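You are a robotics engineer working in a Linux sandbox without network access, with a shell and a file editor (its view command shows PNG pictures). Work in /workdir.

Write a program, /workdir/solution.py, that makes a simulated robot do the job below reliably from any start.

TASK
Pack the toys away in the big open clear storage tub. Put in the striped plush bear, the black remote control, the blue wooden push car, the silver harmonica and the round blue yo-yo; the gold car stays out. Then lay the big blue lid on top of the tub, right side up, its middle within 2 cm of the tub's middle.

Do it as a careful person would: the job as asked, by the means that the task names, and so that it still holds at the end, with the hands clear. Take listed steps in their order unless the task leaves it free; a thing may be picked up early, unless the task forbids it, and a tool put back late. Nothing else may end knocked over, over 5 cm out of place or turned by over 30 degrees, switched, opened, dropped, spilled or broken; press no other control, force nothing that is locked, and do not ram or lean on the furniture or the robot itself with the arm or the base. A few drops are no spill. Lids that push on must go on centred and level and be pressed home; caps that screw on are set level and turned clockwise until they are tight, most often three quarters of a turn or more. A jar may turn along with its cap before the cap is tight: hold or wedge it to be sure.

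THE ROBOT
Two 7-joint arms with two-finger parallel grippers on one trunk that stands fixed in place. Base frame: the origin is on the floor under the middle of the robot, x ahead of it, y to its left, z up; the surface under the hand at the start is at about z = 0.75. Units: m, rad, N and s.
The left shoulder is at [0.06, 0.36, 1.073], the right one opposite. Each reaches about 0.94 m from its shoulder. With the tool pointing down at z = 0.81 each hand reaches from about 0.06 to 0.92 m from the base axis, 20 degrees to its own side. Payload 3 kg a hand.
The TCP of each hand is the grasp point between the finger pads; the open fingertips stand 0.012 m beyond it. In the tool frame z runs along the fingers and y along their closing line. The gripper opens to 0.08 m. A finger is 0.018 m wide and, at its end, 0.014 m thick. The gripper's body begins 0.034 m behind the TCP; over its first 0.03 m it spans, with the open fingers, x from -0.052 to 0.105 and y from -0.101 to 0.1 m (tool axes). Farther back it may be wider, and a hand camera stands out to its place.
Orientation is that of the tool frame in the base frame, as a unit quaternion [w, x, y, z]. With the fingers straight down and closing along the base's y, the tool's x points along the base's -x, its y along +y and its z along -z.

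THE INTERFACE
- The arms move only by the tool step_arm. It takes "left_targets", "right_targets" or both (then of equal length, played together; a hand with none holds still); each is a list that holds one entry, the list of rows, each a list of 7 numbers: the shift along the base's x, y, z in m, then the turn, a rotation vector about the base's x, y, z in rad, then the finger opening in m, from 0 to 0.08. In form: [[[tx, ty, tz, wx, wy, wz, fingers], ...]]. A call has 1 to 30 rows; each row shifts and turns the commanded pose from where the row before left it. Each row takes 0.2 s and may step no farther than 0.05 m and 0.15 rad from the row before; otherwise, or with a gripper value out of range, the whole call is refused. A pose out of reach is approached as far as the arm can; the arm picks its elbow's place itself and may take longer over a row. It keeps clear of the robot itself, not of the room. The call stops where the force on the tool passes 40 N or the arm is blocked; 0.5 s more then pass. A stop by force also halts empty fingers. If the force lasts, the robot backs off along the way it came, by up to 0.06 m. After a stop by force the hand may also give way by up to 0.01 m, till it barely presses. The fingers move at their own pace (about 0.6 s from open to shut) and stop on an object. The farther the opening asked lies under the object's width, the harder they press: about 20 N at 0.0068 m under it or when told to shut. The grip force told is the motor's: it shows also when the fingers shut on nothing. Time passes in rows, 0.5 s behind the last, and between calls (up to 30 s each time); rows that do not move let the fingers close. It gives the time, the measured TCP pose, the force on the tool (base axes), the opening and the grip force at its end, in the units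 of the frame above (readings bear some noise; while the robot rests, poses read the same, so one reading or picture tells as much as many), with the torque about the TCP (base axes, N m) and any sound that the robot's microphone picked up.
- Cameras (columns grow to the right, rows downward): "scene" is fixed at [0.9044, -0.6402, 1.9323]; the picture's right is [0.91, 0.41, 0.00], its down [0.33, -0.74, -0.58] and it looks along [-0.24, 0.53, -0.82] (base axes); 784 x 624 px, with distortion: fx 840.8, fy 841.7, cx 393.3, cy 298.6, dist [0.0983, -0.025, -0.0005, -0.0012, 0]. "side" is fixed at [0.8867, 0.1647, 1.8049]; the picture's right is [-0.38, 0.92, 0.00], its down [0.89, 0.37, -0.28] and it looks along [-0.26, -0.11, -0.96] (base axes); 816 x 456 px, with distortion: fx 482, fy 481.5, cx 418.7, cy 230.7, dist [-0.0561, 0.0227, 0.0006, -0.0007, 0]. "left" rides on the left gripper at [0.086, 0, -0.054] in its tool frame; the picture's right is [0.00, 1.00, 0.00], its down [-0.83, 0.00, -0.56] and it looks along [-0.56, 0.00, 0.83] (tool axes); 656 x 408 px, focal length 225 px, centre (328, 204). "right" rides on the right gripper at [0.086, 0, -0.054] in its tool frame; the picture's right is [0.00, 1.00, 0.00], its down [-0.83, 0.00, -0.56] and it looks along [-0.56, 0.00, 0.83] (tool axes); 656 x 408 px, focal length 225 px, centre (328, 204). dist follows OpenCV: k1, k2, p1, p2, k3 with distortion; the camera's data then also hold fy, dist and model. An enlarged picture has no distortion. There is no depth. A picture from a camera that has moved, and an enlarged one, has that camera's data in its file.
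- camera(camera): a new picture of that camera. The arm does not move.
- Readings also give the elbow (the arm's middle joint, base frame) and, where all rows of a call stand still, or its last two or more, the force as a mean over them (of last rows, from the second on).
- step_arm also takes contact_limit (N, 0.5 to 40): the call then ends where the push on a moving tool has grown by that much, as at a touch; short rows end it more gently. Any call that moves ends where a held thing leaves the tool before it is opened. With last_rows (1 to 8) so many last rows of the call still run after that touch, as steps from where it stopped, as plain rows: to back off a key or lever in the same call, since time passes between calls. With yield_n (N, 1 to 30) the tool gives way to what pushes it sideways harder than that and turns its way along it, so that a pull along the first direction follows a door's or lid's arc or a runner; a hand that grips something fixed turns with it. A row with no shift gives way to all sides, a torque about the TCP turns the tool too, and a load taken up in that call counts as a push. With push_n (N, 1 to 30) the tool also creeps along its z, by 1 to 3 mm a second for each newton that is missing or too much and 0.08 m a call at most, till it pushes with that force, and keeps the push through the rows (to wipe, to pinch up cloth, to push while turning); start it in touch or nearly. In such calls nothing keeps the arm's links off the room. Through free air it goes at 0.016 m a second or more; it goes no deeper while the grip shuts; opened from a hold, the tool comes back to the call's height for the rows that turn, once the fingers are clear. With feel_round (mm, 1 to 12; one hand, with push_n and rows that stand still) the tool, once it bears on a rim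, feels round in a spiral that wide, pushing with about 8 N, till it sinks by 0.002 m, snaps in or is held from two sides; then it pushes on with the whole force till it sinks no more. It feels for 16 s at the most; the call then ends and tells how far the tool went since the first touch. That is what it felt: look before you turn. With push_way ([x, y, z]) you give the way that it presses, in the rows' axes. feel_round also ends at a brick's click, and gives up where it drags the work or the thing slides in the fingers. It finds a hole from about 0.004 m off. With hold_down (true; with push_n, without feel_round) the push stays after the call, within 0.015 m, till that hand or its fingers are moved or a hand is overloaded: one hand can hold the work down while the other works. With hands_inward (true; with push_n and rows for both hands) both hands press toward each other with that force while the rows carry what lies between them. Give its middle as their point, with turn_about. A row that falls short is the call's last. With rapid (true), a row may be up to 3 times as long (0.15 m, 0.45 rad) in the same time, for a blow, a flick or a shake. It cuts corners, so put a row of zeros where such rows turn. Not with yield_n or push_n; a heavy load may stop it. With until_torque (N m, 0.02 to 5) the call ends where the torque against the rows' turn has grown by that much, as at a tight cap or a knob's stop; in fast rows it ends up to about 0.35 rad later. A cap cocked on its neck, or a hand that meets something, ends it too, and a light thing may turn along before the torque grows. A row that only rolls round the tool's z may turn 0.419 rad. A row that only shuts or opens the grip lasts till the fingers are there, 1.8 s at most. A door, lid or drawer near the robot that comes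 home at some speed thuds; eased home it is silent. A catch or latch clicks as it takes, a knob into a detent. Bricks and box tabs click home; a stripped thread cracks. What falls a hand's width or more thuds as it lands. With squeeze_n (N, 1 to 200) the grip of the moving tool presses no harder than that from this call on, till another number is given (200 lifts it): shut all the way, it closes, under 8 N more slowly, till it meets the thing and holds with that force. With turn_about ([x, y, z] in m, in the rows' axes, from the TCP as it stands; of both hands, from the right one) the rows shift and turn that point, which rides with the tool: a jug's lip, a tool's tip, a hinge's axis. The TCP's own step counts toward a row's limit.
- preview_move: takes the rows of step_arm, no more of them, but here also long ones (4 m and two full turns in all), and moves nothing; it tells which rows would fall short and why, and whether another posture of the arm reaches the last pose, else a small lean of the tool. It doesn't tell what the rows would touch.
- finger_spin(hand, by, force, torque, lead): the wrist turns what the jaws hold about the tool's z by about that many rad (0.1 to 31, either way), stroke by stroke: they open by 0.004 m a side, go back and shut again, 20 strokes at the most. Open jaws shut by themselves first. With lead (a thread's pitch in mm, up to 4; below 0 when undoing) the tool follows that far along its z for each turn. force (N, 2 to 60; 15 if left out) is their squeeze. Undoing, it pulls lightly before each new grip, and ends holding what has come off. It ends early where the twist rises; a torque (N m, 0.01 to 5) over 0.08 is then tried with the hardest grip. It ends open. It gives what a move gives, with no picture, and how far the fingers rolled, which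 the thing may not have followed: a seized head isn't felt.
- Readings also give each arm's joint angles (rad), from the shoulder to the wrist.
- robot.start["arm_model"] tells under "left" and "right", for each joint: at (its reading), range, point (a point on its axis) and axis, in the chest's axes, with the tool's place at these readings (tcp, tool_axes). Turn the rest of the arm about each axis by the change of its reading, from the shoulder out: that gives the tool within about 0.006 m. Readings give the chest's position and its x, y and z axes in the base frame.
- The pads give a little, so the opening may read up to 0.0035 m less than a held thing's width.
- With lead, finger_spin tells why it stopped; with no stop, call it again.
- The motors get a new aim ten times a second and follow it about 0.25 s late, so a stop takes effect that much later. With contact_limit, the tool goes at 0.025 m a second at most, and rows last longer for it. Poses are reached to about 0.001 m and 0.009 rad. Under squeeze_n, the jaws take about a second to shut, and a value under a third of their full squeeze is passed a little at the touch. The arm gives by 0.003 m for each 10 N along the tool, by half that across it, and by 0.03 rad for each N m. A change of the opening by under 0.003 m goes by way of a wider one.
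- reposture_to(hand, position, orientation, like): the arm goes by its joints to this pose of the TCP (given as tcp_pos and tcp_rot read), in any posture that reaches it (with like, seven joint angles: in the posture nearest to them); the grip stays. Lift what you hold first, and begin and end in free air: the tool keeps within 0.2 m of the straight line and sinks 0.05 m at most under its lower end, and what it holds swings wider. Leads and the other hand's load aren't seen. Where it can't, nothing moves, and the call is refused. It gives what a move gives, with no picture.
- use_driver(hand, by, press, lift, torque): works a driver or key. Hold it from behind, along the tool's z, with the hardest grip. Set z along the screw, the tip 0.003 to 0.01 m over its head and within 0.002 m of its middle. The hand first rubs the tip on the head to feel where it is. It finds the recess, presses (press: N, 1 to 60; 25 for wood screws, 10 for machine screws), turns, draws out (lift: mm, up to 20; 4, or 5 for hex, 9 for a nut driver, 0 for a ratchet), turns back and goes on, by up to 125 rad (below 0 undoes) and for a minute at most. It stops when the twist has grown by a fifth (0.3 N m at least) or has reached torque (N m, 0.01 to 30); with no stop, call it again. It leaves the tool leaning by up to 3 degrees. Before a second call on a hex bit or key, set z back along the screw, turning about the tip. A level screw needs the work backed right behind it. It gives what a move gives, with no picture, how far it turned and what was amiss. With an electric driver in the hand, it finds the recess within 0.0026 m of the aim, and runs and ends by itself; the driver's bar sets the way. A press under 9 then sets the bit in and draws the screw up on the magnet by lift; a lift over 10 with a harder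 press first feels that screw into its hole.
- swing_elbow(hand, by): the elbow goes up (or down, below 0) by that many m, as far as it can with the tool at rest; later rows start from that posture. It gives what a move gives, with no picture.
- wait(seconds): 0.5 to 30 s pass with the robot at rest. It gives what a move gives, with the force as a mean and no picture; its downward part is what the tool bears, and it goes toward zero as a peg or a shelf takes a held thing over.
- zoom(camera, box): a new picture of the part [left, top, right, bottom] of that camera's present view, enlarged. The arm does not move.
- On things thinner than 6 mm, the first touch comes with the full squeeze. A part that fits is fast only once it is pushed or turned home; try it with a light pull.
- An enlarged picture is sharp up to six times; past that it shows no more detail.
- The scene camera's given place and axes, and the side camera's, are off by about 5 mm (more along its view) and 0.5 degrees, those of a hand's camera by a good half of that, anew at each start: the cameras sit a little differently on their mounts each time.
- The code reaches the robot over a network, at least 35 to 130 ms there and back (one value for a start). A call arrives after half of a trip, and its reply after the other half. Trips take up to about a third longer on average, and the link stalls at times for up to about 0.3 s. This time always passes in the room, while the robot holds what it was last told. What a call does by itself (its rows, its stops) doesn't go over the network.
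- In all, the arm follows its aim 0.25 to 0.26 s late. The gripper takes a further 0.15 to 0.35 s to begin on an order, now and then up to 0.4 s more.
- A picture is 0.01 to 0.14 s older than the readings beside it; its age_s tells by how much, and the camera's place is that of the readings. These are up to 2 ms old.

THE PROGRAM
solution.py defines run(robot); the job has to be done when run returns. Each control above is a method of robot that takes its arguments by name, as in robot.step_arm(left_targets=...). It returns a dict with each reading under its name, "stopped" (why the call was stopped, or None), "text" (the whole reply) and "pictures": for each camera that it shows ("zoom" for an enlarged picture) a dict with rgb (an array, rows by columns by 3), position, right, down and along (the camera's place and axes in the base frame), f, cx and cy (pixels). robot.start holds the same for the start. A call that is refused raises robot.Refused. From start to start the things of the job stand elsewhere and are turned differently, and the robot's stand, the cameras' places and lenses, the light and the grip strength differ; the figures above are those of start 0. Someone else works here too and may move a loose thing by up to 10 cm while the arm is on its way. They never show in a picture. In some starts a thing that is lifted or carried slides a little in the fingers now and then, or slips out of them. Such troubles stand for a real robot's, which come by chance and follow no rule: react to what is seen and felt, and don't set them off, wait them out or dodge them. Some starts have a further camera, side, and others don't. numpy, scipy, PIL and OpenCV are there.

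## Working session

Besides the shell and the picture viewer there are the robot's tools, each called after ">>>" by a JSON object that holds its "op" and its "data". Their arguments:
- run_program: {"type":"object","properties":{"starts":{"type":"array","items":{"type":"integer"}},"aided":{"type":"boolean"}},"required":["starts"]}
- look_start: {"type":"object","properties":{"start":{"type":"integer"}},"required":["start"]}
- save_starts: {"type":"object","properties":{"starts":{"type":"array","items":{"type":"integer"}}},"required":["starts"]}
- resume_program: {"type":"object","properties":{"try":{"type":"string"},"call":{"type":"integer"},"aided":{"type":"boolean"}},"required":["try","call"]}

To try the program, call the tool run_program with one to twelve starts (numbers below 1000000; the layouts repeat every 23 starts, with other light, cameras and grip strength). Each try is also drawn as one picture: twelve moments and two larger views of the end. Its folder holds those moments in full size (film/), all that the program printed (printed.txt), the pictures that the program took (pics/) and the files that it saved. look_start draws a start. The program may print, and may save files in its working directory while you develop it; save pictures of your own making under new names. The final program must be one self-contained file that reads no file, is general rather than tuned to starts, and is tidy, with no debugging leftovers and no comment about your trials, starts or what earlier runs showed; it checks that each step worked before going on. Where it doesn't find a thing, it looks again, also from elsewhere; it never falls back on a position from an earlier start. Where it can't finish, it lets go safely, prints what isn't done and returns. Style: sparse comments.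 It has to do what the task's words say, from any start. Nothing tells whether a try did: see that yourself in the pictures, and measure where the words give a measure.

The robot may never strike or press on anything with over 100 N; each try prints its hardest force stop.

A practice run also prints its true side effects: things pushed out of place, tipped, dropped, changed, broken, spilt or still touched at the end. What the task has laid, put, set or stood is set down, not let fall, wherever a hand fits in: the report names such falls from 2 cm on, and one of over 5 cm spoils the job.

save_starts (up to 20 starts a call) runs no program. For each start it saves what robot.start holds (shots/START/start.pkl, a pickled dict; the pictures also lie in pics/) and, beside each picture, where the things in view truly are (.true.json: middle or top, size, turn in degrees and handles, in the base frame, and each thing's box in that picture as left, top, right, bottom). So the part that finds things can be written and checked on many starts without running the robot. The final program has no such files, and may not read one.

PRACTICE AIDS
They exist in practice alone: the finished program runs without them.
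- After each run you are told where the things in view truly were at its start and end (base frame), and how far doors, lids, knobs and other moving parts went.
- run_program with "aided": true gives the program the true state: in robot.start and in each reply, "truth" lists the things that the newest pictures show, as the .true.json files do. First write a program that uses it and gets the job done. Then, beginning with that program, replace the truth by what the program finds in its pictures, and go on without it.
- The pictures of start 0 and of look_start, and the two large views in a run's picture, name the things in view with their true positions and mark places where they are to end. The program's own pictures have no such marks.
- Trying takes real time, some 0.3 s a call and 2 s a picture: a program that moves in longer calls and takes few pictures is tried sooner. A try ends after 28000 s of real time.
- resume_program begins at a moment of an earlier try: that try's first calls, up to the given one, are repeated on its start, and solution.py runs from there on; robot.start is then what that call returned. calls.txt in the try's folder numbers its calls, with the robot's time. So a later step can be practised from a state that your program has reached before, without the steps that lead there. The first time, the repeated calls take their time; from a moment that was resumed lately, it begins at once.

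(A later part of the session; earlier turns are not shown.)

```bash
cd /workdir && ls . src dev && wc -l src/*.py && md5sum solution.py dev/v4.py && cat dev/build.sh dev/brief.sh
```

```text
.:
dev
pics
runs
shots
solution.py
src
start0
v

dev:
aid1.py
aid2.py
base.py
brief.sh
build.sh
data.py
dist.py
e1.pkl
e1.py
e10.py
e11.py
e12.py
e13.py
e14.py
e15.py
e16.py
e17.py
e18.py
e19.py
e2.py
e20.py
e21.py
e22.py
e23.py
e24.py
e25.py
e3.py
e4.py
e5.py
e6.py
e7.py
e8.py
e9.py
ed.py
geo.py
gmm.py
labels.py
lib.py
m13.pkl
m14.pkl
m_cl.py
m_tub.py
mkworlds.py
mont.py
mounts.pkl
old_job.py
px.pkl
sheet.py
sol.py
sol_012.py
src_twohand
src_v1b
src_v1c
src_v2
src_v3
src_v4
study.py
study0.pkl
study1.pkl
t_drag.py
t_find.py
t_hand.py
t_near.py
t_pack.py
t_tub.py
tcp.py
tr.py
truthpose.py
v1.py
v2.py
v3.py
v4.py
worlds.pkl
yoyo_cases.pkl

src:
a_base.py
b_models.py
c_plan.py
d_see.py
e_arm.py
f_world.py
g_job.py
  103 src/a_base.py
  217 src/b_models.py
  396 src/c_plan.py
  503 src/d_see.py
  133 src/e_arm.py
  248 src/f_world.py
  238 src/g_job.py
 1838 total
578033a60dc1d1330766a279777bbd18  solution.py
578033a60dc1d1330766a279777bbd18  dev/v4.py
#!/bin/bash
cd /workdir; cat src/[a-z]_*.py > dev/sol.py; cat dev/sol.py "$@" > solution.py
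#!/bin/bash
# brief.sh RUN : notable events of each try
for d in /workdir/runs/$1_start*; do echo "== ${d##*_} $(cat $d/printed.txt 2>/dev/null | tr -d '\n' | cut -c1-200)"
python - $d <<'P'
import sys,re
for l in open(sys.argv[1]+'/log.txt'):
    l=re.sub(' +',' ',l.strip()); show=False
    if re.search('HALT|FAILED|REFUSED|DRAW|DRAG|TEST|track False',l): show=True
    if 'STOP' in l and 'left the tool' not in l: show=True
    m=re.search(r'moved \[(.*)\]',l)
    if m:
        d=[abs(float(x)) for x in m[1].split()]; show=max(d)>.02 or 'gold' in l or ('tub moved' in l and max(d)>.007)
    m=re.search(r'feel left (\S+)',l)
    if m: show=float(m[1])>.0075
    m=re.search(r'TAKE.*cost (\S+)',l)
    if m: show=float(m[1])>7
    if 'survey' in l and not re.match(r'\[2[0-5]/12',l): show=True
    if show: print('  ',re.sub(r'stopped in row (\d+) \(\w+ hand\): ',r'row \1 ',l)[:110])
P
done
```

```bash
cd /workdir && cat src/a_base.py src/b_models.py
```

```text
"""Pack five toys into the clear tub and lay the blue lid on it."""
from collections import Counter
from contextlib import suppress
from dataclasses import dataclass, replace
from functools import cached_property, lru_cache
from itertools import product

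import cv2
import numpy as np
from scipy.ndimage import gaussian_filter1d
from scipy.optimize import least_squares
from scipy.spatial.transform import Rotation

TABLE = 0.75
SIDES = {"left": 1, "right": -1}
OTHER = {"left": "right", "right": "left"}
SHOULDER = {side: np.array([0.06, 0.36 * s, 1.073]) for side, s in SIDES.items()}
WRIST_REACH = 0.7165
OPEN = 0.08
UP = np.array([0.0, 0.0, 1.0])
DOWN = np.diag([-1.0, 1.0, -1.0, 1.0])
DEG = np.pi / 180


class Halt(Exception):
    """A move or a check went wrong, so the step is begun anew."""


class GiveUp(Exception):
    """The job cannot be finished."""


# ---------------------------------------------------------------- poses (4 x 4)

def shift(x=0.0, y=0.0, z=0.0):
    pose = np.eye(4)
    pose[:3, 3] = x, y, z
    return pose


def turn(x=0.0, y=0.0, z=0.0):
    pose = np.eye(4)
    pose[:3, :3] = cv2.Rodrigues(np.array([x, y, z], float))[0]
    return pose


def on_table(x, y, yaw, height=0.0):
    return shift(x, y, TABLE + height) @ turn(z=yaw)


def at_height(pose, z):
    return shift(z=z - pose[2, 3]) @ pose


def apply(pose, points):
    return np.asarray(points) @ pose[:3, :3].T + pose[:3, 3]


def yaw_of(pose):
    return np.arctan2(pose[1, 0], pose[0, 0])


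def wrap(angle, period=2 * np.pi):
    return (angle + period / 2) % period - period / 2


def rotvec(pose):
    return Rotation.from_matrix(pose[:3, :3]).as_rotvec()


def gap(a, b):
    return np.linalg.norm(a[:2, 3] - b[:2, 3])


def unit(vector):
    return vector / max(np.linalg.norm(vector), 1e-9)


def lean_and_yaw(side, tool):
    """Split a tool pose into its lean and a yaw that is unwrapped to suit the last joint."""
    axis = np.array([tool[1, 2], -tool[0, 2], 0.0])
    lean = unit(axis) * np.arccos(np.clip(-tool[2, 2], -1, 1))
    out = tool[:2, 3] - SHOULDER[side][:2]
    middle = np.arctan2(out[1], out[0]) - SIDES[side] * np.pi / 4
    twist = wrap(yaw_of(turn(*-lean) @ tool @ DOWN) - middle)
    return lean, middle + twist, twist


def wrist_of(side, tool, rise=0.0):
    along = tool[:3, 2]
    flange = tool[:3, 3] - 0.207 * along
    back = SHOULDER[side] + rise * UP - flange
    return flange + 0.088 * unit(back - along * (back @ along))


def reachable(side, tool, spare=0.0):
    stretch = np.linalg.norm(wrist_of(side, tool) - SHOULDER[side])
    if not 0.23 < stretch < WRIST_REACH - spare:
        return False
    outward = tool[:2, 2] @ unit(tool[:2, 3] - SHOULDER[side][:2])
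    if outward > 0.25 + stretch:
        return False
    return abs(lean_and_yaw(side, tool)[2]) < 2.6


# ---------------------------------------------------------------- shapes

def box_skin(centre, half, step):
    axes = [np.linspace(-1, 1, max(2, int(np.ceil(2 * h / step)) + 1)) for h in half]
    grid = np.stack(np.meshgrid(*axes), -1).reshape(-1, 3)
    return grid[np.abs(grid).max(1) == 1] * half + centre


def block(centre, half, powers=(10, 10), axis=2):
    """Points on a superellipsoid, which ranges from a ball (powers 2, 2) over a drum to a box."""
    cube = box_skin(np.zeros(3), half, 0.003) / half
    a, b, c = np.abs(np.roll(cube, 2 - axis, 1)).T
    n, m = powers
    return cube / (((a ** n + b ** n) ** (m / n) + c ** m) ** (1 / m))[:, None] * half + centre


# The upright flanks of glossy things mirror the table, so they have colours of their own.
GLOSSY = {"black": "black flank", "steel": "steel flank"}
KEYS = ("orange", "black flank")


class Part:
    """A convex piece of one colour."""

    def __init__(self, colour, skin):
        self.colour, self.skin = colour, skin
        self.low, self.high = skin.min(0), skin.max(0)
        ways = box_skin(np.zeros(3), np.ones(3), 0.2)
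        self.hull = skin[np.unique((skin @ ways.T).argmax(0))]


@dataclass(frozen=True)
class Grip:
    """Where the TCP goes on a thing, the width there and the closing line's turn. A risky grip only draws it nearer."""
    x: float
    z: float
    width: float
    angle: float = 0.0
    y: float = 0.0
    risk: float = 0.0
    leeway: float = 0.007


def underside(points, cell):
    points = points[np.argsort(points[:, 2])]
    return points[np.unique(np.round(points[:, :2] / cell), axis=0, return_index=True)[1]]


class Shape:
    """A thing in one way of lying: x along it, the origin under its middle.

    The first part bears the others. Perches are places along x where a fingertip may bear on it.
    The period is the turn, in degrees, after which it looks the same.
    """

    def __init__(self, pieces, grips=(), perches=(0.0,), roll=0, period=360):
        pieces = [(colour, apply(turn(x=roll * DEG), skin)) for colour, skin in pieces]
        body = np.vstack([skin for colour, skin in pieces if colour not in KEYS])
        low, high = body.min(0), body.max(0)
        self.parts = []
        for colour, skin in pieces:
            skin = skin - (0, (low[1] + high[1]) / 2, low[2])
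            if colour in GLOSSY:
                self.parts += [Part(colour, skin[skin[:, 2] > skin[:, 2].max() - 0.005]), Part(GLOSSY[colour], skin)]
            else:
                self.parts.append(Part(colour, skin))
        self.grips, self.perches, self.period, self.round = grips, perches, period, period == 0
        self.skin = np.vstack([part.skin for part in self.parts])
        self.hull = np.vstack([part.hull for part in self.parts])
        self.height = high[2] - low[2]
        self.middle = np.array([0, 0, self.height / 2])
        self.sole = underside(self.skin, 0.005)
        self.keys_take_load = np.ptp(self.skin[:, 2]) > self.height + 0.002


@dataclass(eq=False)
class Item:
    """The first shape is the usual one. The berth is along and across the tub, with the bear's wall below 0.

    The lead is how far ahead of its middle a fingertip can drag it without its tipping or rolling.
    """
    name: str
    shapes: list
    berth: tuple = ()
    soft: bool = False
    lead: float = np.inf


def bear_shapes():
    body = block((0.002, 0, 0.0315), (0.052, 0.035, 0.0315), (2, 3), 0)
    pieces = []
    for colour, start, end in (("white", -0.0065, 0.005), ("fur", -1, -0.0065), ("wool", 0.005, 1)):
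        band = body[(body[:, 0] > start - 0.003) & (body[:, 0] < end + 0.003)]
        pieces.append((colour, np.clip(band, (start, -1, -1), (end, 1, 1))))
    grips = [Grip(x, 0.038, 0.066, risk=2 * (x != 0)) for x in (0.0, -0.025, 0.025)]
    return [Shape(pieces, grips, (-0.04, 0.04))]


def remote_shapes():
    """Its keys are on one face of its front half, and no finger may come on that face or its opposite."""
    pieces = [("black", block((-0.037, 0, 0.0155), (0.023, 0.0145, 0.0155), (4, 20))),
              ("black", block((0.022, 0, 0.0155), (0.037, 0.012, 0.014))),
              ("orange", block((-0.032, -0.0158, 0.0165), (0.008, 0.0027, 0.007))),
              ("black flank", block((-0.002, -0.0138, 0.0165), (0.007, 0.0027, 0.007)))]
    rear = [Grip(0.024, 0.022, 0.024), Grip(0.046, 0.022, 0.024, risk=2)]
    past_keys = [replace(grip, width=0.029) for grip in rear] + [Grip(-0.037, 0.022, 0.031, risk=3)]
    return ([Shape(pieces, rear, (0.0, -0.024, 0.024, -0.044, 0.046), roll) for roll in (0, 180)]
            + [Shape(pieces, past_keys, (0.03, 0.048), roll) for roll in (90, -90)])


CABIN = -0.009


def car_shapes():
    pieces = [("blue", block((0, 0, 0.024), (0.0625, 0.02, 0.015))),
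              ("tan", block((CABIN, 0, 0.0505), (0.0285, 0.018, 0.0115), (8, 8)))]
    pieces += [("tan", block((x, y, 0.016), (0.016, 0.005, 0.016), (2, 10), 1))
               for x, y in product((-0.038, 0.038), (-0.026, 0.026))]
    upright = [Grip(-0.002, 0.054, 0.037), Grip(CABIN, 0.055, 0.057, np.pi / 2)]
    upright += [Grip(CABIN, 0.058, 0.057, np.pi / 2, y, 2 + 60 * abs(y)) for y in (-0.018, -0.009, 0.009, 0.018)]
    upright += [Grip(x, 0.058, 0.037, risk=2) for x in (-0.03, 0.013)]
    upright += [Grip(x, 0.032, 0.062, risk=2) for x in (-0.044, 0.044)]
    shapes = [Shape(pieces, upright, (CABIN, -0.05, 0.045))]
    for s in (1, -1):
        ends = [Grip(x, 0.046, 0.039, y=s * 0.0115, risk=2) for x in (-0.05, 0.042)]
        shapes.append(Shape(pieces, [Grip(0.0, 0.042, 0.053, y=-s * 0.0045)] + ends, roll=s * 90))
    ends = [Grip(x, 0.048, 0.062, risk=2) for x in (-0.04, 0.04)]
    return shapes + [Shape(pieces, [Grip(0.0, 0.044, 0.04)] + ends, roll=180)]


def harmonica_shapes():
    pieces = [("steel", block((0, 0, 0.0105), (0.051, 0.014, 0.0105), (20, 10)))]
    perches = (0.0, -0.022, 0.022, -0.042, 0.042)
    return [Shape(pieces, [Grip(x, z, width, risk=2 * (x != 0)) for x in (0.0, -0.034, 0.034)], perches, roll, 180)
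            for roll, z, width in ((0, 0.018, 0.028), (90, 0.021, 0.022))]


def yoyo_shapes():
    pieces = [("blue", block((0, 0, z), (0.0275, 0.0275, 0.0085), (2, 3))) for z in (0.0085, 0.0275)]
    # Pinched too far short of its middle, it squirts away.
    flat = [Grip(x, 0.029, 0.055, risk=risk, leeway=min(0.007, 0.0195 - x))
            for x, risk in ((0.0, 0), (0.006, 2), (0.01, 2.6), (0.013, 3.6), (0.0145, 4.8), (0.016, 6.5), (0.0175, 10))]
    on_edge = [Grip(0.0, 0.036, 0.036)] + [Grip(x, 0.036, 0.036, risk=2) for x in (-0.014, 0.014)]
    return [Shape(pieces, flat, (0.0, 0.008, 0.014, 0.019), period=0), Shape(pieces, on_edge, roll=90, period=180)]


BEAR = Item("plush bear", bear_shapes(), (0.0, -0.062), soft=True, lead=-0.03)
REMOTE = Item("remote control", remote_shapes(), (-0.034, 0.006))
CAR = Item("push car", car_shapes(), (-0.014, 0.057))
HARMONICA = Item("harmonica", harmonica_shapes(), (-0.036, 0.006))
YOYO = Item("yo-yo", yoyo_shapes(), (0.058, -0.006), lead=0.005)
TOYS = (BEAR, REMOTE, CAR, HARMONICA, YOYO)

TUB_RIM, TUB_HEIGHT, TUB_FLOOR = 0.1205, 0.108, 0.004
TUB_WALL, TUB_TAPER = 0.0975, 0.182
HEADROOM = 0.096
LID_BEAD, LID_SEAT = 0.1212, 0.100


def squircle(half, z, count=96, power=3.08):
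    angle = np.linspace(0, 2 * np.pi, count, endpoint=False)
    c, s = np.cos(angle), np.sin(angle)
    radius = half / (np.abs(c) ** power + np.abs(s) ** power) ** (1 / power)
    return np.column_stack([radius * c, radius * s, np.full(count, z)])


TUB = Shape([("milky", np.vstack([squircle(0.099, 0), squircle(0.123, TUB_HEIGHT)]))])
LID_RINGS = (0.1269, 0), (0.1259, 0.0115), (0.122, 0.014), (0.117, 0.014), (0.112, 0.014)
LID_SHAPE = Shape([("azure", np.vstack([squircle(half, z, 160) for half, z in LID_RINGS]))], period=90)
LID = Item("lid", [LID_SHAPE])

# Sections of a finger: tool z, and how far its two faces lie outside the pad.
FINGER = ((0.012, 0, 0.014), (0.004, 0, 0.015), (-0.006, 0, 0.016), (-0.015, 0.01, 0.021), (-0.025, 0.01, 0.026))


@lru_cache(maxsize=None)
def hand_skin(opening):
    """Points on the fingers, the gripper's body, its camera and the wrist, in the tool frame."""
    lens = shift(0.0925, 0, -0.066) @ turn(y=-34 * DEG)
    stalk = shift(0.055, 0, -0.086) @ turn(y=-20 * DEG)
    skins = [box_skin((0, 0, -0.073), (0.021, 0.1, 0.038), 0.008),
             box_skin((0, 0, -0.085), (0.031, 0.05, 0.025), 0.012),
             box_skin((-0.038, 0, -0.066), (0.014, 0.016, 0.02), 0.008),
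             apply(lens, box_skin((0, 0, 0), (0.012, 0.012, 0.012), 0.008)),
             apply(stalk, box_skin((0, 0, 0), (0.03, 0.005, 0.005), 0.008)),
             box_skin((0, -0.06, -0.135), (0.025, 0.03, 0.02), 0.015)]
    skins += [squircle(0.046, z, 24, 2) for z in np.arange(-0.25, -0.11, 0.015)]
    for s in (-1, 1):
        for z, inner, outer in FINGER:
            centre = (0, s * (opening + inner + outer) / 2, z)
            skins.append(box_skin(centre, (0.0095, (outer - inner) / 2, 0), 0.005))
    return np.unique(np.vstack(skins), axis=0)


@dataclass
class Sighting:
    shape: Shape
    pose: np.ndarray
    score: float = 0.0

    @property
    def middle(self):
        return apply(self.pose, self.shape.middle)

    @property
    def tilt(self):
        return np.arccos(min(1, self.pose[2, 2]))

    @property
    def bottom(self):
        return apply(self.pose, self.shape.hull)[:, 2].min()

    @property
    def top(self):
        return apply(self.pose, self.shape.hull)[:, 2].max()
```

```bash
cd /workdir && cat src/c_plan.py
```

```text
# ---------------------------------------------------------------- planning

CELL = 0.002
CORNER = np.array([0.0, -1.0])
GRID = np.stack(np.meshgrid(np.arange(680), np.arange(1000), indexing="ij"), -1) * CELL + CORNER


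def disc(radius):
    return cv2.getStructuringElement(cv2.MORPH_ELLIPSE, (2 * int(round(radius)) + 1,) * 2)


def squircle_norm(pose, points, power=3.08):
    local = (points - pose[:2, 3]) @ pose[:2, :2]
    return (np.abs(local) ** power).sum(-1) ** (1 / power)


class Relief:
    """Heights over the table on a fine grid; all that is under a height counts as solid."""

    def __init__(self, z=None):
        self.z = np.zeros(GRID.shape[:2], np.float32) if z is None else z.astype(np.float32)

    def __or__(self, other):
        return Relief(np.maximum(self.z, other.z))

    def index(self, points):
        cells = np.rint((points[..., :2] - CORNER) / CELL).astype(np.int32)
        return cells[..., 0] * self.z.shape[1] + cells[..., 1]

    def at(self, points):
        return self.z.take(self.index(points), mode="clip")

    def with_thing(self, thing):
        points = apply(thing.pose, thing.shape.skin)
        z = np.zeros_like(self.z)
        np.maximum.at(z.reshape(-1), self.index(points) % z.size, points[:, 2] - TABLE)
        return self | Relief(cv2.morphologyEx(z, cv2.MORPH_CLOSE, disc(2)))

    def with_tub(self, tub):
        i, j = ((tub[:2, 3] - CORNER) / CELL).astype(int)
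        window = np.s_[max(0, i - 80):i + 80, max(0, j - 80):j + 80]
        norm = squircle_norm(tub, GRID[window])
        z = np.zeros_like(self.z)
        z[window] = np.clip((norm - TUB_WALL) / TUB_TAPER, TUB_FLOOR, TUB_HEIGHT) * (norm < TUB_RIM + 0.003)
        return self | Relief(z)

    def grown(self, margin):
        return Relief(cv2.dilate(self.z, disc(margin / CELL)))

    def overlap(self, points):
        """How far the deepest of these points lies under the relief."""
        return (self.at(points) + TABLE - points[:, 2]).max()

    def sweep(self, points, move):
        return max(self.overlap(points + part * move * (1, 1, 0)) for part in np.linspace(0.07, 1, 14))

    def hurdle(self, points, move):
        """How far the points that are clear now must rise to stay clear along this level move."""
        return self.sweep(points[self.at(points) + TABLE < points[:, 2] + 0.001], move)

    def landing(self, offsets, spots):
        """The height at which a cloud of points, lowered at each spot, first touches."""
        index = self.index(spots)[:, None] + self.index(offsets[:, :2] + CORNER)
        return (self.z.take(index, mode="clip") - offsets[:, 2].astype(np.float32)).max(1)


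@dataclass
class Grasp:
    side: str
    tool: np.ndarray
    held: np.ndarray
    grip: Grip
    opening: float
    cost: float


@dataclass
class Stow:
    tool: np.ndarray
    rest: np.ndarray
    fall: float
    cost: float


# The arm picks its own posture, so the forearm may hang this much lower than reckoned.
SAG = 0.02


def forearm_skin(side, tool):
    """Points round the wrist joint and the forearm, which holds it from the inner side."""
    wrist = wrist_of(side, tool, 0.2)
    inward = SIDES[side] * unit(np.cross(wrist - tool[:3, 3], tool[:3, 2]))
    back = SHOULDER[side] + 0.2 * UP - wrist
    back = unit(back - inward * (back @ inward))
    frame = shift(*wrist)
    frame[:3, :3] = np.column_stack([back, np.cross(inward, back), inward])
    rings = [squircle(radius, z, 24, 2) for z, radius in zip(np.linspace(-0.055, 0.125, 10), [0.04] + [0.05] * 8 + [0.035])]
    rings += [squircle(0.047, d, 24, 2)[:, ::-1] + (0, 0, 0.08 - 0.35 * d) for d in np.arange(0.02, 0.24, 0.015)]
    return apply(frame, np.vstack(rings))


def graze_cost(side, tool, relief):
    graze = relief.overlap(forearm_skin(side, tool))
    return 600 * max(0, graze) + 200 * max(0, graze + SAG / 2)


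def repeats(tool, tried, within=0.012):
    return sum(gap(tool, old) < within and np.abs(tool - old)[:3, :3].max() < 0.2 for old in tried)


def approaches(toy, thing):
    """The reachable tool poses for each grip, with how the thing then sits in the hand and a cost for leaning."""
    shape = thing.shape
    turns = np.arange(0, 360, 10) if shape.round else (0, 180)
    rolls = (0, 8, -8) if shape.round else (0, 8, -8, 16, -16, 24, -24)
    skews = (0,) if shape.round or toy.soft else (0, 15, -15)
    pitches = [0] + [s * pitch for pitch in (8, 16, 24, 30, 34, 38, 42, 46) for s in (1, -1)]
    for half_turn, roll, skew, pitch in product(turns, rolls, skews, pitches):
        lying = thing.pose @ turn(z=half_turn * DEG) if shape.round else thing.pose
        pitched = turn(y=pitch * DEG) @ DOWN
        attitude = turn(z=skew * DEG) @ turn(x=roll * DEG) @ pitched
        cost = abs(pitch) / 16 + abs(roll) / (16 if toy.soft else 5) + abs(skew) / 5
        sides = list(SIDES)
        for grip in shape.grips:
            square = shift(grip.x, grip.y, grip.z) @ turn(z=0 if shape.round else grip.angle + half_turn * DEG)
            tool = lying @ square @ attitude
            for side in [side for side in sides if reachable(side, tool)]:
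                # A hard thing squares itself to the pads as they shut.
                held = np.linalg.inv(square @ (attitude if toy.soft else pitched))
                yield Grasp(side, tool, held, grip, OPEN, cost + grip.risk + 0.6 * (not reachable(side, tool, 0.006)))
                if shape.round:
                    sides.remove(side)


def grasps(toy, thing, others, tried):
    """The ways to grip a thing from above, the plainest and roomiest first."""
    own = Relief().with_thing(thing)
    tight, roomy = others.grown(0.003), others.grown(0.012)
    sole = apply(thing.pose, thing.shape.sole)
    wedged = max(0, tight.overlap(sole))
    found = []
    for grasp in approaches(toy, thing):
        options = []
        for slack, slack_cost in ((0.024, 0.0), (0.012, 0.7)):
            opening = min(OPEN, grasp.grip.width + slack)
            hand = apply(grasp.tool, hand_skin(opening))
            if own.overlap(hand) <= (0.012 if toy.soft else -0.001) and hand[:, 2].min() > TABLE + 0.002:
                squeeze = 600 * max(0, tight.overlap(hand) + 0.002) + min(1, 100 * max(0, roomy.overlap(hand) + 0.003))
                options.append((slack_cost + squeeze, opening))
        if options:
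            cost, opening = min(options)
            squared = np.c_[apply(grasp.tool @ grasp.held, thing.shape.sole)[:, :2], sole[:, 2]]
            cost += 300 * max(0, tight.overlap(squared) - wedged)
            cost += graze_cost(grasp.side, grasp.tool, roomy) + repeats(grasp.tool, tried)
            found.append(replace(grasp, opening=opening, cost=grasp.cost + cost))
    return sorted(found, key=lambda grasp: grasp.cost)


def release_opening(toy, grip):
    return min(OPEN, grip.width + (0.008 if toy.soft else 0.007))


def berths(toy, tub, packed):
    """The toy's place in those turns and mirrorings of the packing pattern that best agree with what is in the tub.

    The harmonica's is on the remote, or on the car's roof if it would press the remote's keys.
    """
    if toy is HARMONICA and CAR in packed and any(thing.shape.keys_take_load for thing in packed.values()):
        return [packed[CAR].pose @ shift(CABIN)]
    frames = [tub @ turn(z=k * np.pi / 2) @ np.diag([mirror, 1.0, 1.0, 1.0])
              for k, mirror in product(range(4), (1, -1))]
    misfit = np.array([sum(gap(frame @ shift(*other.berth), thing.pose) for other, thing in packed.items())
                       for frame in frames])
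    return [frame @ shift(*toy.berth) for frame, off in zip(frames, misfit) if off < misfit.min() + 0.02]


class Packer:
    """Finds where a held toy can be set down in the tub: low, steady, and with room for the hand."""

    def __init__(self, tub, packed, margin=0.0):
        self.tub, self.packed = tub, packed
        walls, hard, soft = Relief().with_tub(tub), Relief(), Relief()
        for toy, thing in packed.items():
            if toy.soft:
                soft = soft.with_thing(thing)
            else:
                hard = hard.with_thing(thing)
        self.ground = walls | hard | soft
        self.padded = walls.grown(0.004 + margin) | hard.grown(0.002 + margin / 2) | soft
        squashed = Relief(cv2.erode(soft.z, disc(2)) - 0.008)
        self.snug = walls.grown(0.002 + margin) | hard.grown(0.002 + margin / 2) | squashed
        steps = np.arange(-0.072, 0.073, 0.004)
        spots = np.stack(np.meshgrid(steps, steps), -1).reshape(-1, 2) + np.rint(tub[:2, 3] / CELL) * CELL
        self.spots = spots[squircle_norm(tub, spots) < 0.072]

    def best(self, toy, shape, grasp):
        """Try the toy's berth with ample room round the hand, then with little, then the whole tub."""
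        step = 30 if shape.round else 90
        stow = self.search(toy, shape, grasp, self.padded, 0.022, step)
        if not stow or stow.cost > 0.03:
            stow = self.search(toy, shape, grasp, self.snug, 0.022, step, stow)
        if not stow or stow.cost > 0.04:
            stow = self.search(toy, shape, grasp, self.padded, 1.0, 22.5, stow)
        return stow

    def search(self, toy, shape, grasp, bounds, stray, yaw_step, best=None):
        hand = hand_skin(release_opening(toy, grasp.grip))
        to_tool = shift(*-shape.middle) @ np.linalg.inv(grasp.held)
        rolls = (0, 15, -15, 24, -24, 30, -30, 36, -36) if toy.soft else (0, 7, -7, 14, -14)
        pitches = (0, 10, -10, 20, -20, 30, -30) if shape.round else (0, 8, -8)
        quarters = [(shape.sole[:, 0] * a > 0.004) & (shape.sole[:, 1] * b > 0.003)
                    for a, b in product((1, -1), repeat=2)]
        bed = self.ground if toy.soft else bounds
        pull = 1.5 if toy.soft else 0.5
        # A round toy slides off a perch.
        gravity = 1.0 if shape.round else 0.3
        places = berths(toy, self.tub, self.packed)
        for yaw in yaw_of(self.tub) + np.arange(0, 360, yaw_step) * DEG:
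            off = np.min([np.linalg.norm(self.spots - place[:2, 3], axis=1)
                          + (0 if shape.round else 0.04 * abs(wrap(yaw - yaw_of(place), np.pi)))
                          for place in places], 0)
            spots, off = self.spots[off < stray], off[off < stray]
            if not len(spots):
                continue
            sole = apply(turn(z=yaw), shape.sole)
            props = np.array([self.ground.landing(sole[quarter], spots) for quarter in quarters])
            rest, wobble = props.mean(0), np.ptp(props, axis=0)
            top = props.max(0) + shape.height + 0.3 * wobble
            base = gravity * rest + 0.5 * wobble + pull * off + 10 * np.maximum(0, top - HEADROOM)
            for roll, pitch in product(rolls, pitches):
                tilt_cost = (abs(roll) * (0.2 if toy.soft else 1) + abs(pitch)) * 0.0003
                keep = np.flatnonzero(base + tilt_cost < (best.cost if best else 1.0))
                if not len(keep):
                    continue
                attitude = turn(z=yaw) @ turn(y=pitch * DEG) @ turn(x=roll * DEG)
                cloud = apply(attitude @ to_tool, hand)
                cloud = cloud[cloud[:, 2] < TUB_HEIGHT - shape.middle[2]]
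                height = np.maximum(bounds.landing(cloud, spots[keep]) + 0.001,
                                    bed.landing(apply(attitude, shape.sole - shape.middle), spots[keep]))
                fall = np.maximum(0, height - shape.middle[2] - rest[keep])
                cost = base[keep] + tilt_cost + fall + 2 * np.maximum(0, fall - 0.015)
                for i in np.argsort(cost)[:6]:
                    if best and cost[i] >= best.cost:
                        break
                    tool = shift(*spots[keep[i]], TABLE + height[i]) @ attitude @ to_tool
                    if (reachable(grasp.side, tool, 0.006) and reachable(grasp.side, shift(z=0.17) @ tool, 0.003)
                            and self.padded.overlap(forearm_skin(grasp.side, tool)) < -SAG):
                        best = Stow(tool, on_table(*spots[keep[i]], yaw, rest[keep[i]]), fall[i], cost[i])
                        break
        return best


def plan_stow(toy, thing, options, packer):
    """The grasp that gives the best pick and set-down together, with that set-down."""
    best, stows = None, {}
    for grasp in options:
        if (best and grasp.cost > best[0] - 0.3) or len(stows) >= 24:
            break
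        key = (grasp.side, np.round(grasp.held, 3).tobytes())
        if grasp.grip.risk or key in stows:
            continue
        stow = stows[key] = packer.best(toy, thing.shape, grasp)
        if stow and (best is None or grasp.cost + 100 * stow.cost < best[0]):
            best = (grasp.cost + 100 * stow.cost, grasp, stow)
    return best and best[1:]


def clearings(thing, others, tub):
    """Moves of all directions and lengths to free places that are easy to pick from, with their costs, the best first."""
    sole = apply(thing.pose, thing.shape.sole) - thing.pose[:3, 3]
    spots = GRID[::5, ::5].reshape(-1, 2)
    way = np.linalg.norm(spots - thing.pose[:2, 3], axis=1)
    spots, way = spots[way < 0.3], way[way < 0.3]
    cost = 4 * way + 1000 * others.grown(0.012).landing(sole, spots) + 30 * others.grown(0.034).landing(sole, spots)
    cost += 30 * np.maximum(0, 0.245 - squircle_norm(tub, spots)) + 100 * (spots[:, 0] < 0.42)
    stretch = {side: np.linalg.norm(spots - SHOULDER[side][:2], axis=1) for side in SIDES}
    packers = [side for side in SIDES if np.linalg.norm(tub[:2, 3] - SHOULDER[side][:2]) < 0.78] or SIDES
    cost += 40 * np.maximum(0, np.min([stretch[side] for side in packers], 0) - 0.775)
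    ranked = np.argsort(cost)[:np.count_nonzero(cost < 8)]
    sector = np.arctan2(*(spots - thing.pose[:2, 3]).T) // (15 * DEG) + 100 * np.digitize(way, (0.02, 0.05, 0.09, 0.15))
    choice = ranked[np.sort(np.unique(sector[ranked], return_index=True)[1])]
    return [(np.append(spots[i], TABLE) - thing.pose[:3, 3], cost[i]) for i in choice]


def plan_draw(thing, options, others, tub):
    """A grasp, a move to a clearing, and the lift needed on the way there."""
    near, moves = others.grown(0.012), clearings(thing, others, tub)
    best = None
    for grasp in options[:12]:
        body = np.vstack([apply(grasp.tool, hand_skin(grasp.opening)), apply(thing.pose, thing.shape.sole)])
        before = forearm_skin(grasp.side, grasp.tool)
        for move, cost in moves:
            if best and grasp.cost + cost > best[0]:
                break
            tool = shift(*move) @ grasp.tool
            if not reachable(grasp.side, tool):
                continue
            after = forearm_skin(grasp.side, tool)
            clash = max(0, near.overlap(apply(tool, hand_skin(grasp.opening))), near.overlap(after) + SAG)
            hurdle = max(near.hurdle(body, move), others.hurdle(body, move))
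            for relief in (near, others):
                graze = relief.sweep(np.vstack([before, after - move]), move)
                if graze > relief.overlap(before) + 0.003:
                    hurdle = max(hurdle, graze + SAG)
            lift = 0.0015 if hurdle < 0.001 else hurdle + 0.015 / (1 + grasp.grip.risk)
            total = grasp.cost + cost + 600 * clash + (10 + 8 * grasp.grip.risk ** 2) * lift
            if lift < 0.14 and (best is None or total < best[0]):
                best = (total, grasp, move, lift)
    return best and best[1:]


# The fingertips come and go this far along the tool, which takes them under the tub's overhang.
PORCH = shift(z=-0.03)


def unsheltered(tub, points):
    """Those points that are not in the nook under the tub's overhang."""
    height, norm = points[:, 2] - TABLE, squircle_norm(tub, points[:, :2])
    return points[(height > 0.08) | (norm < TUB_WALL + 0.004 + TUB_TAPER * height) | (norm > TUB_RIM + 0.01)]


def presses(toy, thing, others, tub, tried):
    """The ways for the shut fingertips to bear on a thing, the plainest and roomiest first."""
    shape, own = thing.shape, Relief().with_thing(thing)
    tight, roomy = others.grown(0.003), others.grown(0.012)
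    found = []
    for x, yaw, pitch in product(shape.perches, np.arange(0, 360, 10) * DEG, (0, 15, -15, 30, -30, 42, -42, 52, -52)):
        spot = apply(thing.pose @ turn(z=yaw * shape.round), (x, 0, shape.height))
        attitude = turn(y=pitch * DEG) @ DOWN @ shift(0.009 * np.sign(pitch), 0, -0.012)
        tool = on_table(*spot[:2], yaw_of(thing.pose) + yaw, own.at(spot)) @ attitude
        sides, hand = [side for side in SIDES if reachable(side, tool)], apply(tool, hand_skin(0.0))
        if not sides or own.overlap(hand) > (0.02 if toy.soft else 0.005):
            continue
        cost = 4 + abs(pitch) / 16 + 1.5 * abs(x) / shape.hull[:, 0].max() + 2 * repeats(tool, tried)
        cost += 600 * max(0, tight.overlap(np.vstack([unsheltered(tub, hand), apply(tool @ PORCH, hand_skin(0.0))])) + 0.002)
        cost += min(1, 100 * max(0, roomy.overlap(hand) + 0.003))
        for side in sides:
            grip = Grip(x, shape.height, 0.0)
            found.append(Grasp(side, tool, np.linalg.inv(tool) @ thing.pose, grip, 0.0, cost + graze_cost(side, tool, roomy)))
    return sorted(found, key=lambda press: press.cost)


def plan_drag(toy, thing, others, tub, tried):
    """For a thing that there is no room to grip: a press on it, and a level move that slides it to a clearing."""
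    tight, roomy = others.grown(0.003), others.grown(0.012)
    sole, grip = apply(thing.pose, thing.shape.sole), thing.shape.grips[0]
    picker = apply(thing.pose @ shift(grip.x, grip.y, grip.z) @ DOWN, hand_skin(OPEN))
    moves = [(move * (1, 1, 0), cost + 40 * max(0, roomy.overlap(picker + move)))
             for move, cost in clearings(thing, others, tub)
             if np.linalg.norm(move[:2]) > 0.03 and tight.hurdle(sole, move) < 0.001]
    best = None
    for press in presses(toy, thing, others, tub, tried)[:80]:
        hand, offset = apply(press.tool, hand_skin(0.0)), apply(press.tool, (0, 0, 0.004)) - thing.middle
        for move, cost in moves:
            tool, total = shift(*move) @ press.tool, press.cost + cost
            if best and total > best[0] or offset @ unit(move) > toy.lead or not reachable(press.side, tool):
                continue
            total += 600 * max(0, tight.hurdle(hand, move), tight.overlap(hand + move)) + graze_cost(press.side, tool, roomy)
            if best is None or total < best[0]:
                best = (total, replace(press, cost=total - cost), move)
    return best and best[1:]


def sagging(held):
    """How the lid sits in the hand, roughly, once it hangs by the pinched edge."""
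    edge = np.linalg.inv(held)[:3, 3]
    return held @ shift(*edge) @ turn(*10 * DEG * unit(np.cross(edge, UP))) @ shift(*-edge)


def plan_lid(lid, tub, others, tried):
    """A grasp on the lid's bead, and the lid's pose on the tub."""
    near = others.grown(0.012)
    grip, opening = Grip(0.0, 0.015, 0.016, y=LID_BEAD, leeway=0.009), 0.04
    plans = []
    for side, edge, half_turn, quarter, pitch in product(SIDES, range(4), (0, np.pi), range(4), (0, 0.2, -0.2, 0.4, -0.4)):
        pinch = turn(z=edge * np.pi / 2) @ shift(0, grip.y, grip.z + 0.01 * abs(pitch)) @ turn(z=half_turn) @ turn(y=pitch) @ DOWN
        seat = shift(z=LID_SEAT) @ turn(z=quarter * np.pi / 2)
        goal = tub @ seat
        tools = [lid @ pinch, goal @ pinch]
        if not all(reachable(side, shift(z=dz) @ tool, 0.01) for tool in tools for dz in (0, 0.1)):
            continue
        outer = [SIDES[side] * (tool[1, 3] - thing[1, 3]) / LID_BEAD for tool, thing in zip(tools, (lid, goal))]
        cost = abs(wrap(yaw_of(goal) - yaw_of(lid))) - 0.5 * outer[1] - 0.2 * outer[0] + repeats(tools[0], tried, 0.06)
        cost += 0.2 * sum(abs(lean_and_yaw(side, tool)[2]) for tool in tools)
        cost += 5 * abs(pitch) + 20 * (1 + tools[0][2, 2])
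        cost += 600 * max(0, near.overlap(apply(tools[0], hand_skin(opening))), near.overlap(forearm_skin(side, tools[0])) + SAG)
        # The height of a leaning lid is known only roughly, so the fingers feel on down for it.
        raised = tools[0][2, 3] - pinch[2, 3] - TABLE
        extra = raised if raised < 0.02 else 0.005
        deep = replace(grip, leeway=grip.leeway + max(extra, 0))
        plans.append((Grasp(side, shift(z=-extra) @ tools[0], np.linalg.inv(pinch), deep, opening, cost), seat))
    if not plans:
        raise Halt("no hand reaches both the lid and the tub")
    return min(plans, key=lambda plan: plan[0].cost)
```

```bash
cd /workdir && cat src/g_job.py
```

```text
# ---------------------------------------------------------------- the job

class Job:
    def __init__(self, robot):
        self.arms = Arms(robot)
        self.world = World(robot, self.arms)
        self.item = self.grasp = None
        self.tried = []
        self.tries, self.misses, self.draws, self.repacks = Counter(), Counter(), Counter(), Counter()
        self.unsighted = set()

    def undone(self):
        """The toys that are not in the tub below its rim, and the lid unless it lies level and centred on top."""
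        world = self.world
        done = [toy for toy, thing in world.packed().items() if thing.top < TABLE + TUB_HEIGHT - 0.004 or self.repacks[toy] > 1]
        lid = world.things.get(LID)
        if lid and gap(lid.pose, world.tub) < 0.011 and abs(lid.pose[2, 3] - TABLE - LID_SEAT) < 0.014 and lid.tilt < 6 * DEG:
            done.append(LID)
        return [item for item in (*TOYS, LID) if item not in done]

    def work(self):
        """Pack the toys in their order, leaving one for later only if it resists, then lay the lid on."""
        trouble = "it does not come right"
        for _ in range(90):
            try:
                self.world.refresh()
                undone = self.undone()
                if not undone:
                    return
                item = self.item = min(undone, key=lambda item: (item is LID, self.tries[item] // 8))
                self.tries[item] += 1
                if self.tries[item] > (20 if item is LID else 15):
                    break
                self.cover() if item is LID else self.pack(item)
            except Halt as halt:
                trouble = str(halt)
                self.recover()
        raise GiveUp(trouble)

    def recover(self):
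        """Set down what is still held where it was taken from, and lift the hand."""
        if not self.grasp:
            return
        arms, side, home = self.arms, self.grasp.side, self.grasp.tool
        with suppress(Halt):
            arms.park(OTHER[side])
            if arms.holds(side) and gap(arms.aim[side], home) > 0.012:
                self.carry(self.item, *arms.route(side, shift(z=0.06) @ home), stride=0.02)
        if arms.holds(side):
            arms.feel(side, at_height(arms.aim[side], home[2, 3]))
        self.let_go(self.grasp.opening)

    def let_go(self, opening):
        arms, side, self.grasp = self.arms, self.grasp.side, None
        arms.set_fingers(side, opening)
        here = arms.aim[side]
        arms.follow({side: [at_height(here, max(here[2, 3] + 0.03, TABLE + 0.15))]}, 0.015)

    def take(self, item, grasp):
        """Lower the hand round the thing, watching that it stays put, and grip it. Gives the grasp as made."""
        arms, world, side = self.arms, self.world, grasp.side
        self.tried.append(grasp.tool)
        self.misses[item] += 1
        for confirmed in (False, True):
            arms.reach(side, shift(z=0.1) @ grasp.tool)
            thing, seen = world.things[item], world.recheck(item, side)
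            if seen.score < SEEN or gap(seen.pose, thing.pose) > 0.015:
                world.lose(item, thing.middle)
                raise Halt(f"the {item.name} is not where it was")
            world.things[item] = seen
            if drift(thing, seen) > 0.02:
                raise Halt(f"the {item.name} lies otherwise")
            grasp = self.grasp = replace(grasp, tool=seen.pose @ np.linalg.inv(thing.pose) @ grasp.tool)
            arms.opening[side] = grasp.opening
            arms.go(side, shift(z=0.06) @ grasp.tool)
            if arms.feel(side, grasp.tool, 3.5) > grasp.grip.leeway:
                world.lose(item, seen.middle)
                raise Halt(f"the fingers do not get round the {item.name}")
            if confirmed:
                break
            late = world.recheck(item, side)
            if late.score > 0.35 and drift(seen, late) < 0.014:
                break
            self.let_go(grasp.opening)
        arms.ease(side)
        arms.set_fingers(side, 0.0, 10 if grasp.grip.risk else 200)
        world.lose(item, seen.middle)
        if not -(0.05 if item.soft else 0.009) < arms.width(side) - grasp.grip.width < 0.007:
            raise Halt(f"the {item.name} is not gripped")
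        self.misses[item] = 0
        return grasp

    def pack(self, toy):
        world = self.world
        thing = world.things[toy]
        self.repacks[toy] += toy in world.packed()
        others = world.obstacles(toy)
        options = grasps(toy, thing, others, self.tried)
        plan = plan_stow(toy, thing, options, Packer(world.tub, world.packed(toy)))
        draw = None
        if not plan or self.draws[toy] < 2 and (plan[0].cost > 3 or plan[1].cost > 0.045 or plan[1].fall > 0.018):
            draw = plan_draw(thing, options, others, world.tub)
        if draw and plan and np.linalg.norm(draw[1]) < 0.015:
            draw = None
        awkward = (draw or plan)[0].cost + 2 * self.misses[toy] if draw or plan else np.inf
        drag = awkward > 6 and toy not in world.packed() and plan_drag(toy, thing, others, world.tub, self.tried)
        if drag and drag[0].cost < awkward:
            self.drag(toy, *drag)
        elif draw:
            grasp = self.take(toy, draw[0])
            if thing.shape.round and grasp.grip.x > 0.008:
                self.deepen(toy, grasp)
            self.draw(toy, grasp, *draw[1:])
        elif plan:
            self.stow(toy, thing.shape, self.take(toy, plan[0]), plan[1])
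        else:
            world.lose(toy, thing.middle)
            raise Halt(f"there is no way to grip the {toy.name}")

    def carry(self, item, *waypoints, stride, escort=None):
        """Move what is held, noting where it is in case it slips. The escort is a route for the other hand."""
        side = self.grasp.side
        try:
            self.arms.go_both({side: waypoints, OTHER[side]: escort} if escort else {side: waypoints}, stride)
        finally:
            self.world.lose(item, (self.arms.pose(side) @ self.grasp.held)[:3, 3])

    def deepen(self, toy, grasp):
        """A round thing pinched short of its middle squirts out when lifted, so slide it in and grip it again."""
        arms, side = self.arms, grasp.side
        short = (grasp.tool - grasp.tool @ grasp.held)[:2, 3]
        self.carry(toy, shift(*0.75 * short) @ grasp.tool, stride=0.006)
        arms.set_fingers(side, grasp.opening)
        arms.go(side, grasp.tool, stride=0.006)
        arms.set_fingers(side, 0.0, 20)
        if not arms.holds(side):
            raise Halt(f"the {toy.name} is not gripped")

    def draw(self, toy, grasp, move, lift):
        """Shift the toy to where it can be gripped better."""
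        goal = shift(*move) @ grasp.tool
        self.carry(toy, shift(z=lift) @ grasp.tool, at_height(goal, grasp.tool[2, 3] + lift), stride=0.012)
        self.arms.feel(grasp.side, shift(z=-0.002) @ goal)
        self.let_go(grasp.opening)
        self.draws[toy] += 1

    def drag(self, toy, press, move):
        """Slide a toy clear with the shut fingertips bearing lightly on it."""
        arms, side = self.arms, press.side
        self.tried.append(press.tool)
        self.misses[toy] = 0
        hover, over = shift(z=0.11) @ press.tool, shift(z=0.008) @ press.tool
        arms.reach(side, hover)
        self.grasp = press
        self.world.lose(toy, (press.tool @ press.held)[:3, 3] + move / 2)
        arms.set_fingers(side, 0.0, 10)
        arms.go(side, at_height(over @ PORCH, hover[2, 3]), shift(z=0.04) @ over @ PORCH, stride=0.02)
        left = arms.feel(side, shift(z=-0.015) @ press.tool, 2, via=[over @ PORCH, over])
        if 0.004 < left < 0.04:
            arms.follow({side: [shift(*move) @ arms.aim[side]]}, 0.004, push_n=4, push_way=[0, 0, -1])
        arms.back_off(side, PORCH)
        self.let_go(0.0)

    def doubt_tub(self, item):
        """What is held can hide the tub, so put it down for a proper look, but only once."""
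        if item not in self.unsighted:
            self.unsighted.add(item)
            raise Halt("the tub is not where it was")

    def stow(self, toy, shape, grasp, stow):
        arms, world, side = self.arms, self.world, grasp.side
        high = TABLE + 0.14 + grasp.grip.z
        self.carry(toy, at_height(grasp.tool, high), at_height(stow.tool, high), stride=0.03)
        for margin in (0.0, 0.004, 0.008):
            held = Sighting(shape, arms.pose(side) @ grasp.held)
            if not world.track_tub([world.shoot(side)], [held]):
                self.doubt_tub(toy)
            stow = Packer(world.tub, world.packed(), margin).best(toy, shape, grasp)
            if not stow:
                break
            self.carry(toy, at_height(stow.tool, high - 0.01), stride=0.02)
            left = arms.feel(side, shift(z=-0.001) @ stow.tool)
            if not arms.holds(side):
                raise Halt(f"the {toy.name} slipped")
            if left < 0.009 + 2 * margin:
                self.let_go(release_opening(toy, grasp.grip))
                world.put(toy, Sighting(shape, stow.rest))
                return
            self.carry(toy, at_height(arms.aim[side], high), stride=0.02)
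        raise Halt(f"there is no room for the {toy.name}")

    def cover(self):
        arms, world = self.arms, self.world
        lying = world.things[LID].pose
        grasp, seat = plan_lid(lying, world.tub, world.obstacles(LID), self.tried)
        side, other = grasp.side, OTHER[grasp.side]
        arms.park(other)
        arms.unwind(other)
        grasp = self.take(LID, grasp)
        held = sagging(grasp.held)
        level = on_table(*lying[:2, 3], yaw_of(lying)) @ np.linalg.inv(held)
        over = shift(z=0.045) @ world.tub @ seat @ np.linalg.inv(held)
        x, y = world.tub[:2, 3] + (-0.03, 0.29 * SIDES[other])
        watch = looking_from(x, y, 0.33, SIDES[side] * 80 * DEG, 52 * DEG)
        self.carry(LID, at_height(grasp.tool, TRAVEL), at_height(level, TRAVEL), over, stride=0.02, escort=[watch])
        # The other hand's camera shows how the lid really hangs.
        for above in (0.03, 0.018, -0.003):
            view, tool = world.shoot(other), arms.pose(side)
            lid = fit_held_lid(view, tool, held)
            if lid.score < SEEN:
                raise Halt("the lid is not in the hand")
            if above < 0.03:
                world.track_tub([view], [lid])
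            elif not world.find_tub([view], [lid]):
                self.doubt_tub(LID)
            held = np.linalg.inv(tool) @ lid.pose
            goal = shift(z=above) @ world.tub @ seat @ np.linalg.inv(held)
            if above > 0:
                self.carry(LID, goal, stride=0.009)
        if arms.feel(side, goal, 3) > 0.018:
            raise Halt("the lid does not go down on the tub")
        self.let_go(0.03)
        world.put(LID, Sighting(LID_SHAPE, world.tub @ seat))
        world.track_tub([world.shoot(other)])


def run(robot):
    job = Job(robot)
    try:
        job.work()
    except (GiveUp, robot.Refused) as trouble:
        job.recover()
        print(f"Stopped, because {trouble}. Not in place:", ", ".join(item.name for item in job.undone()))
    for side in SIDES:
        with suppress(Halt):
            job.arms.park(side)
```

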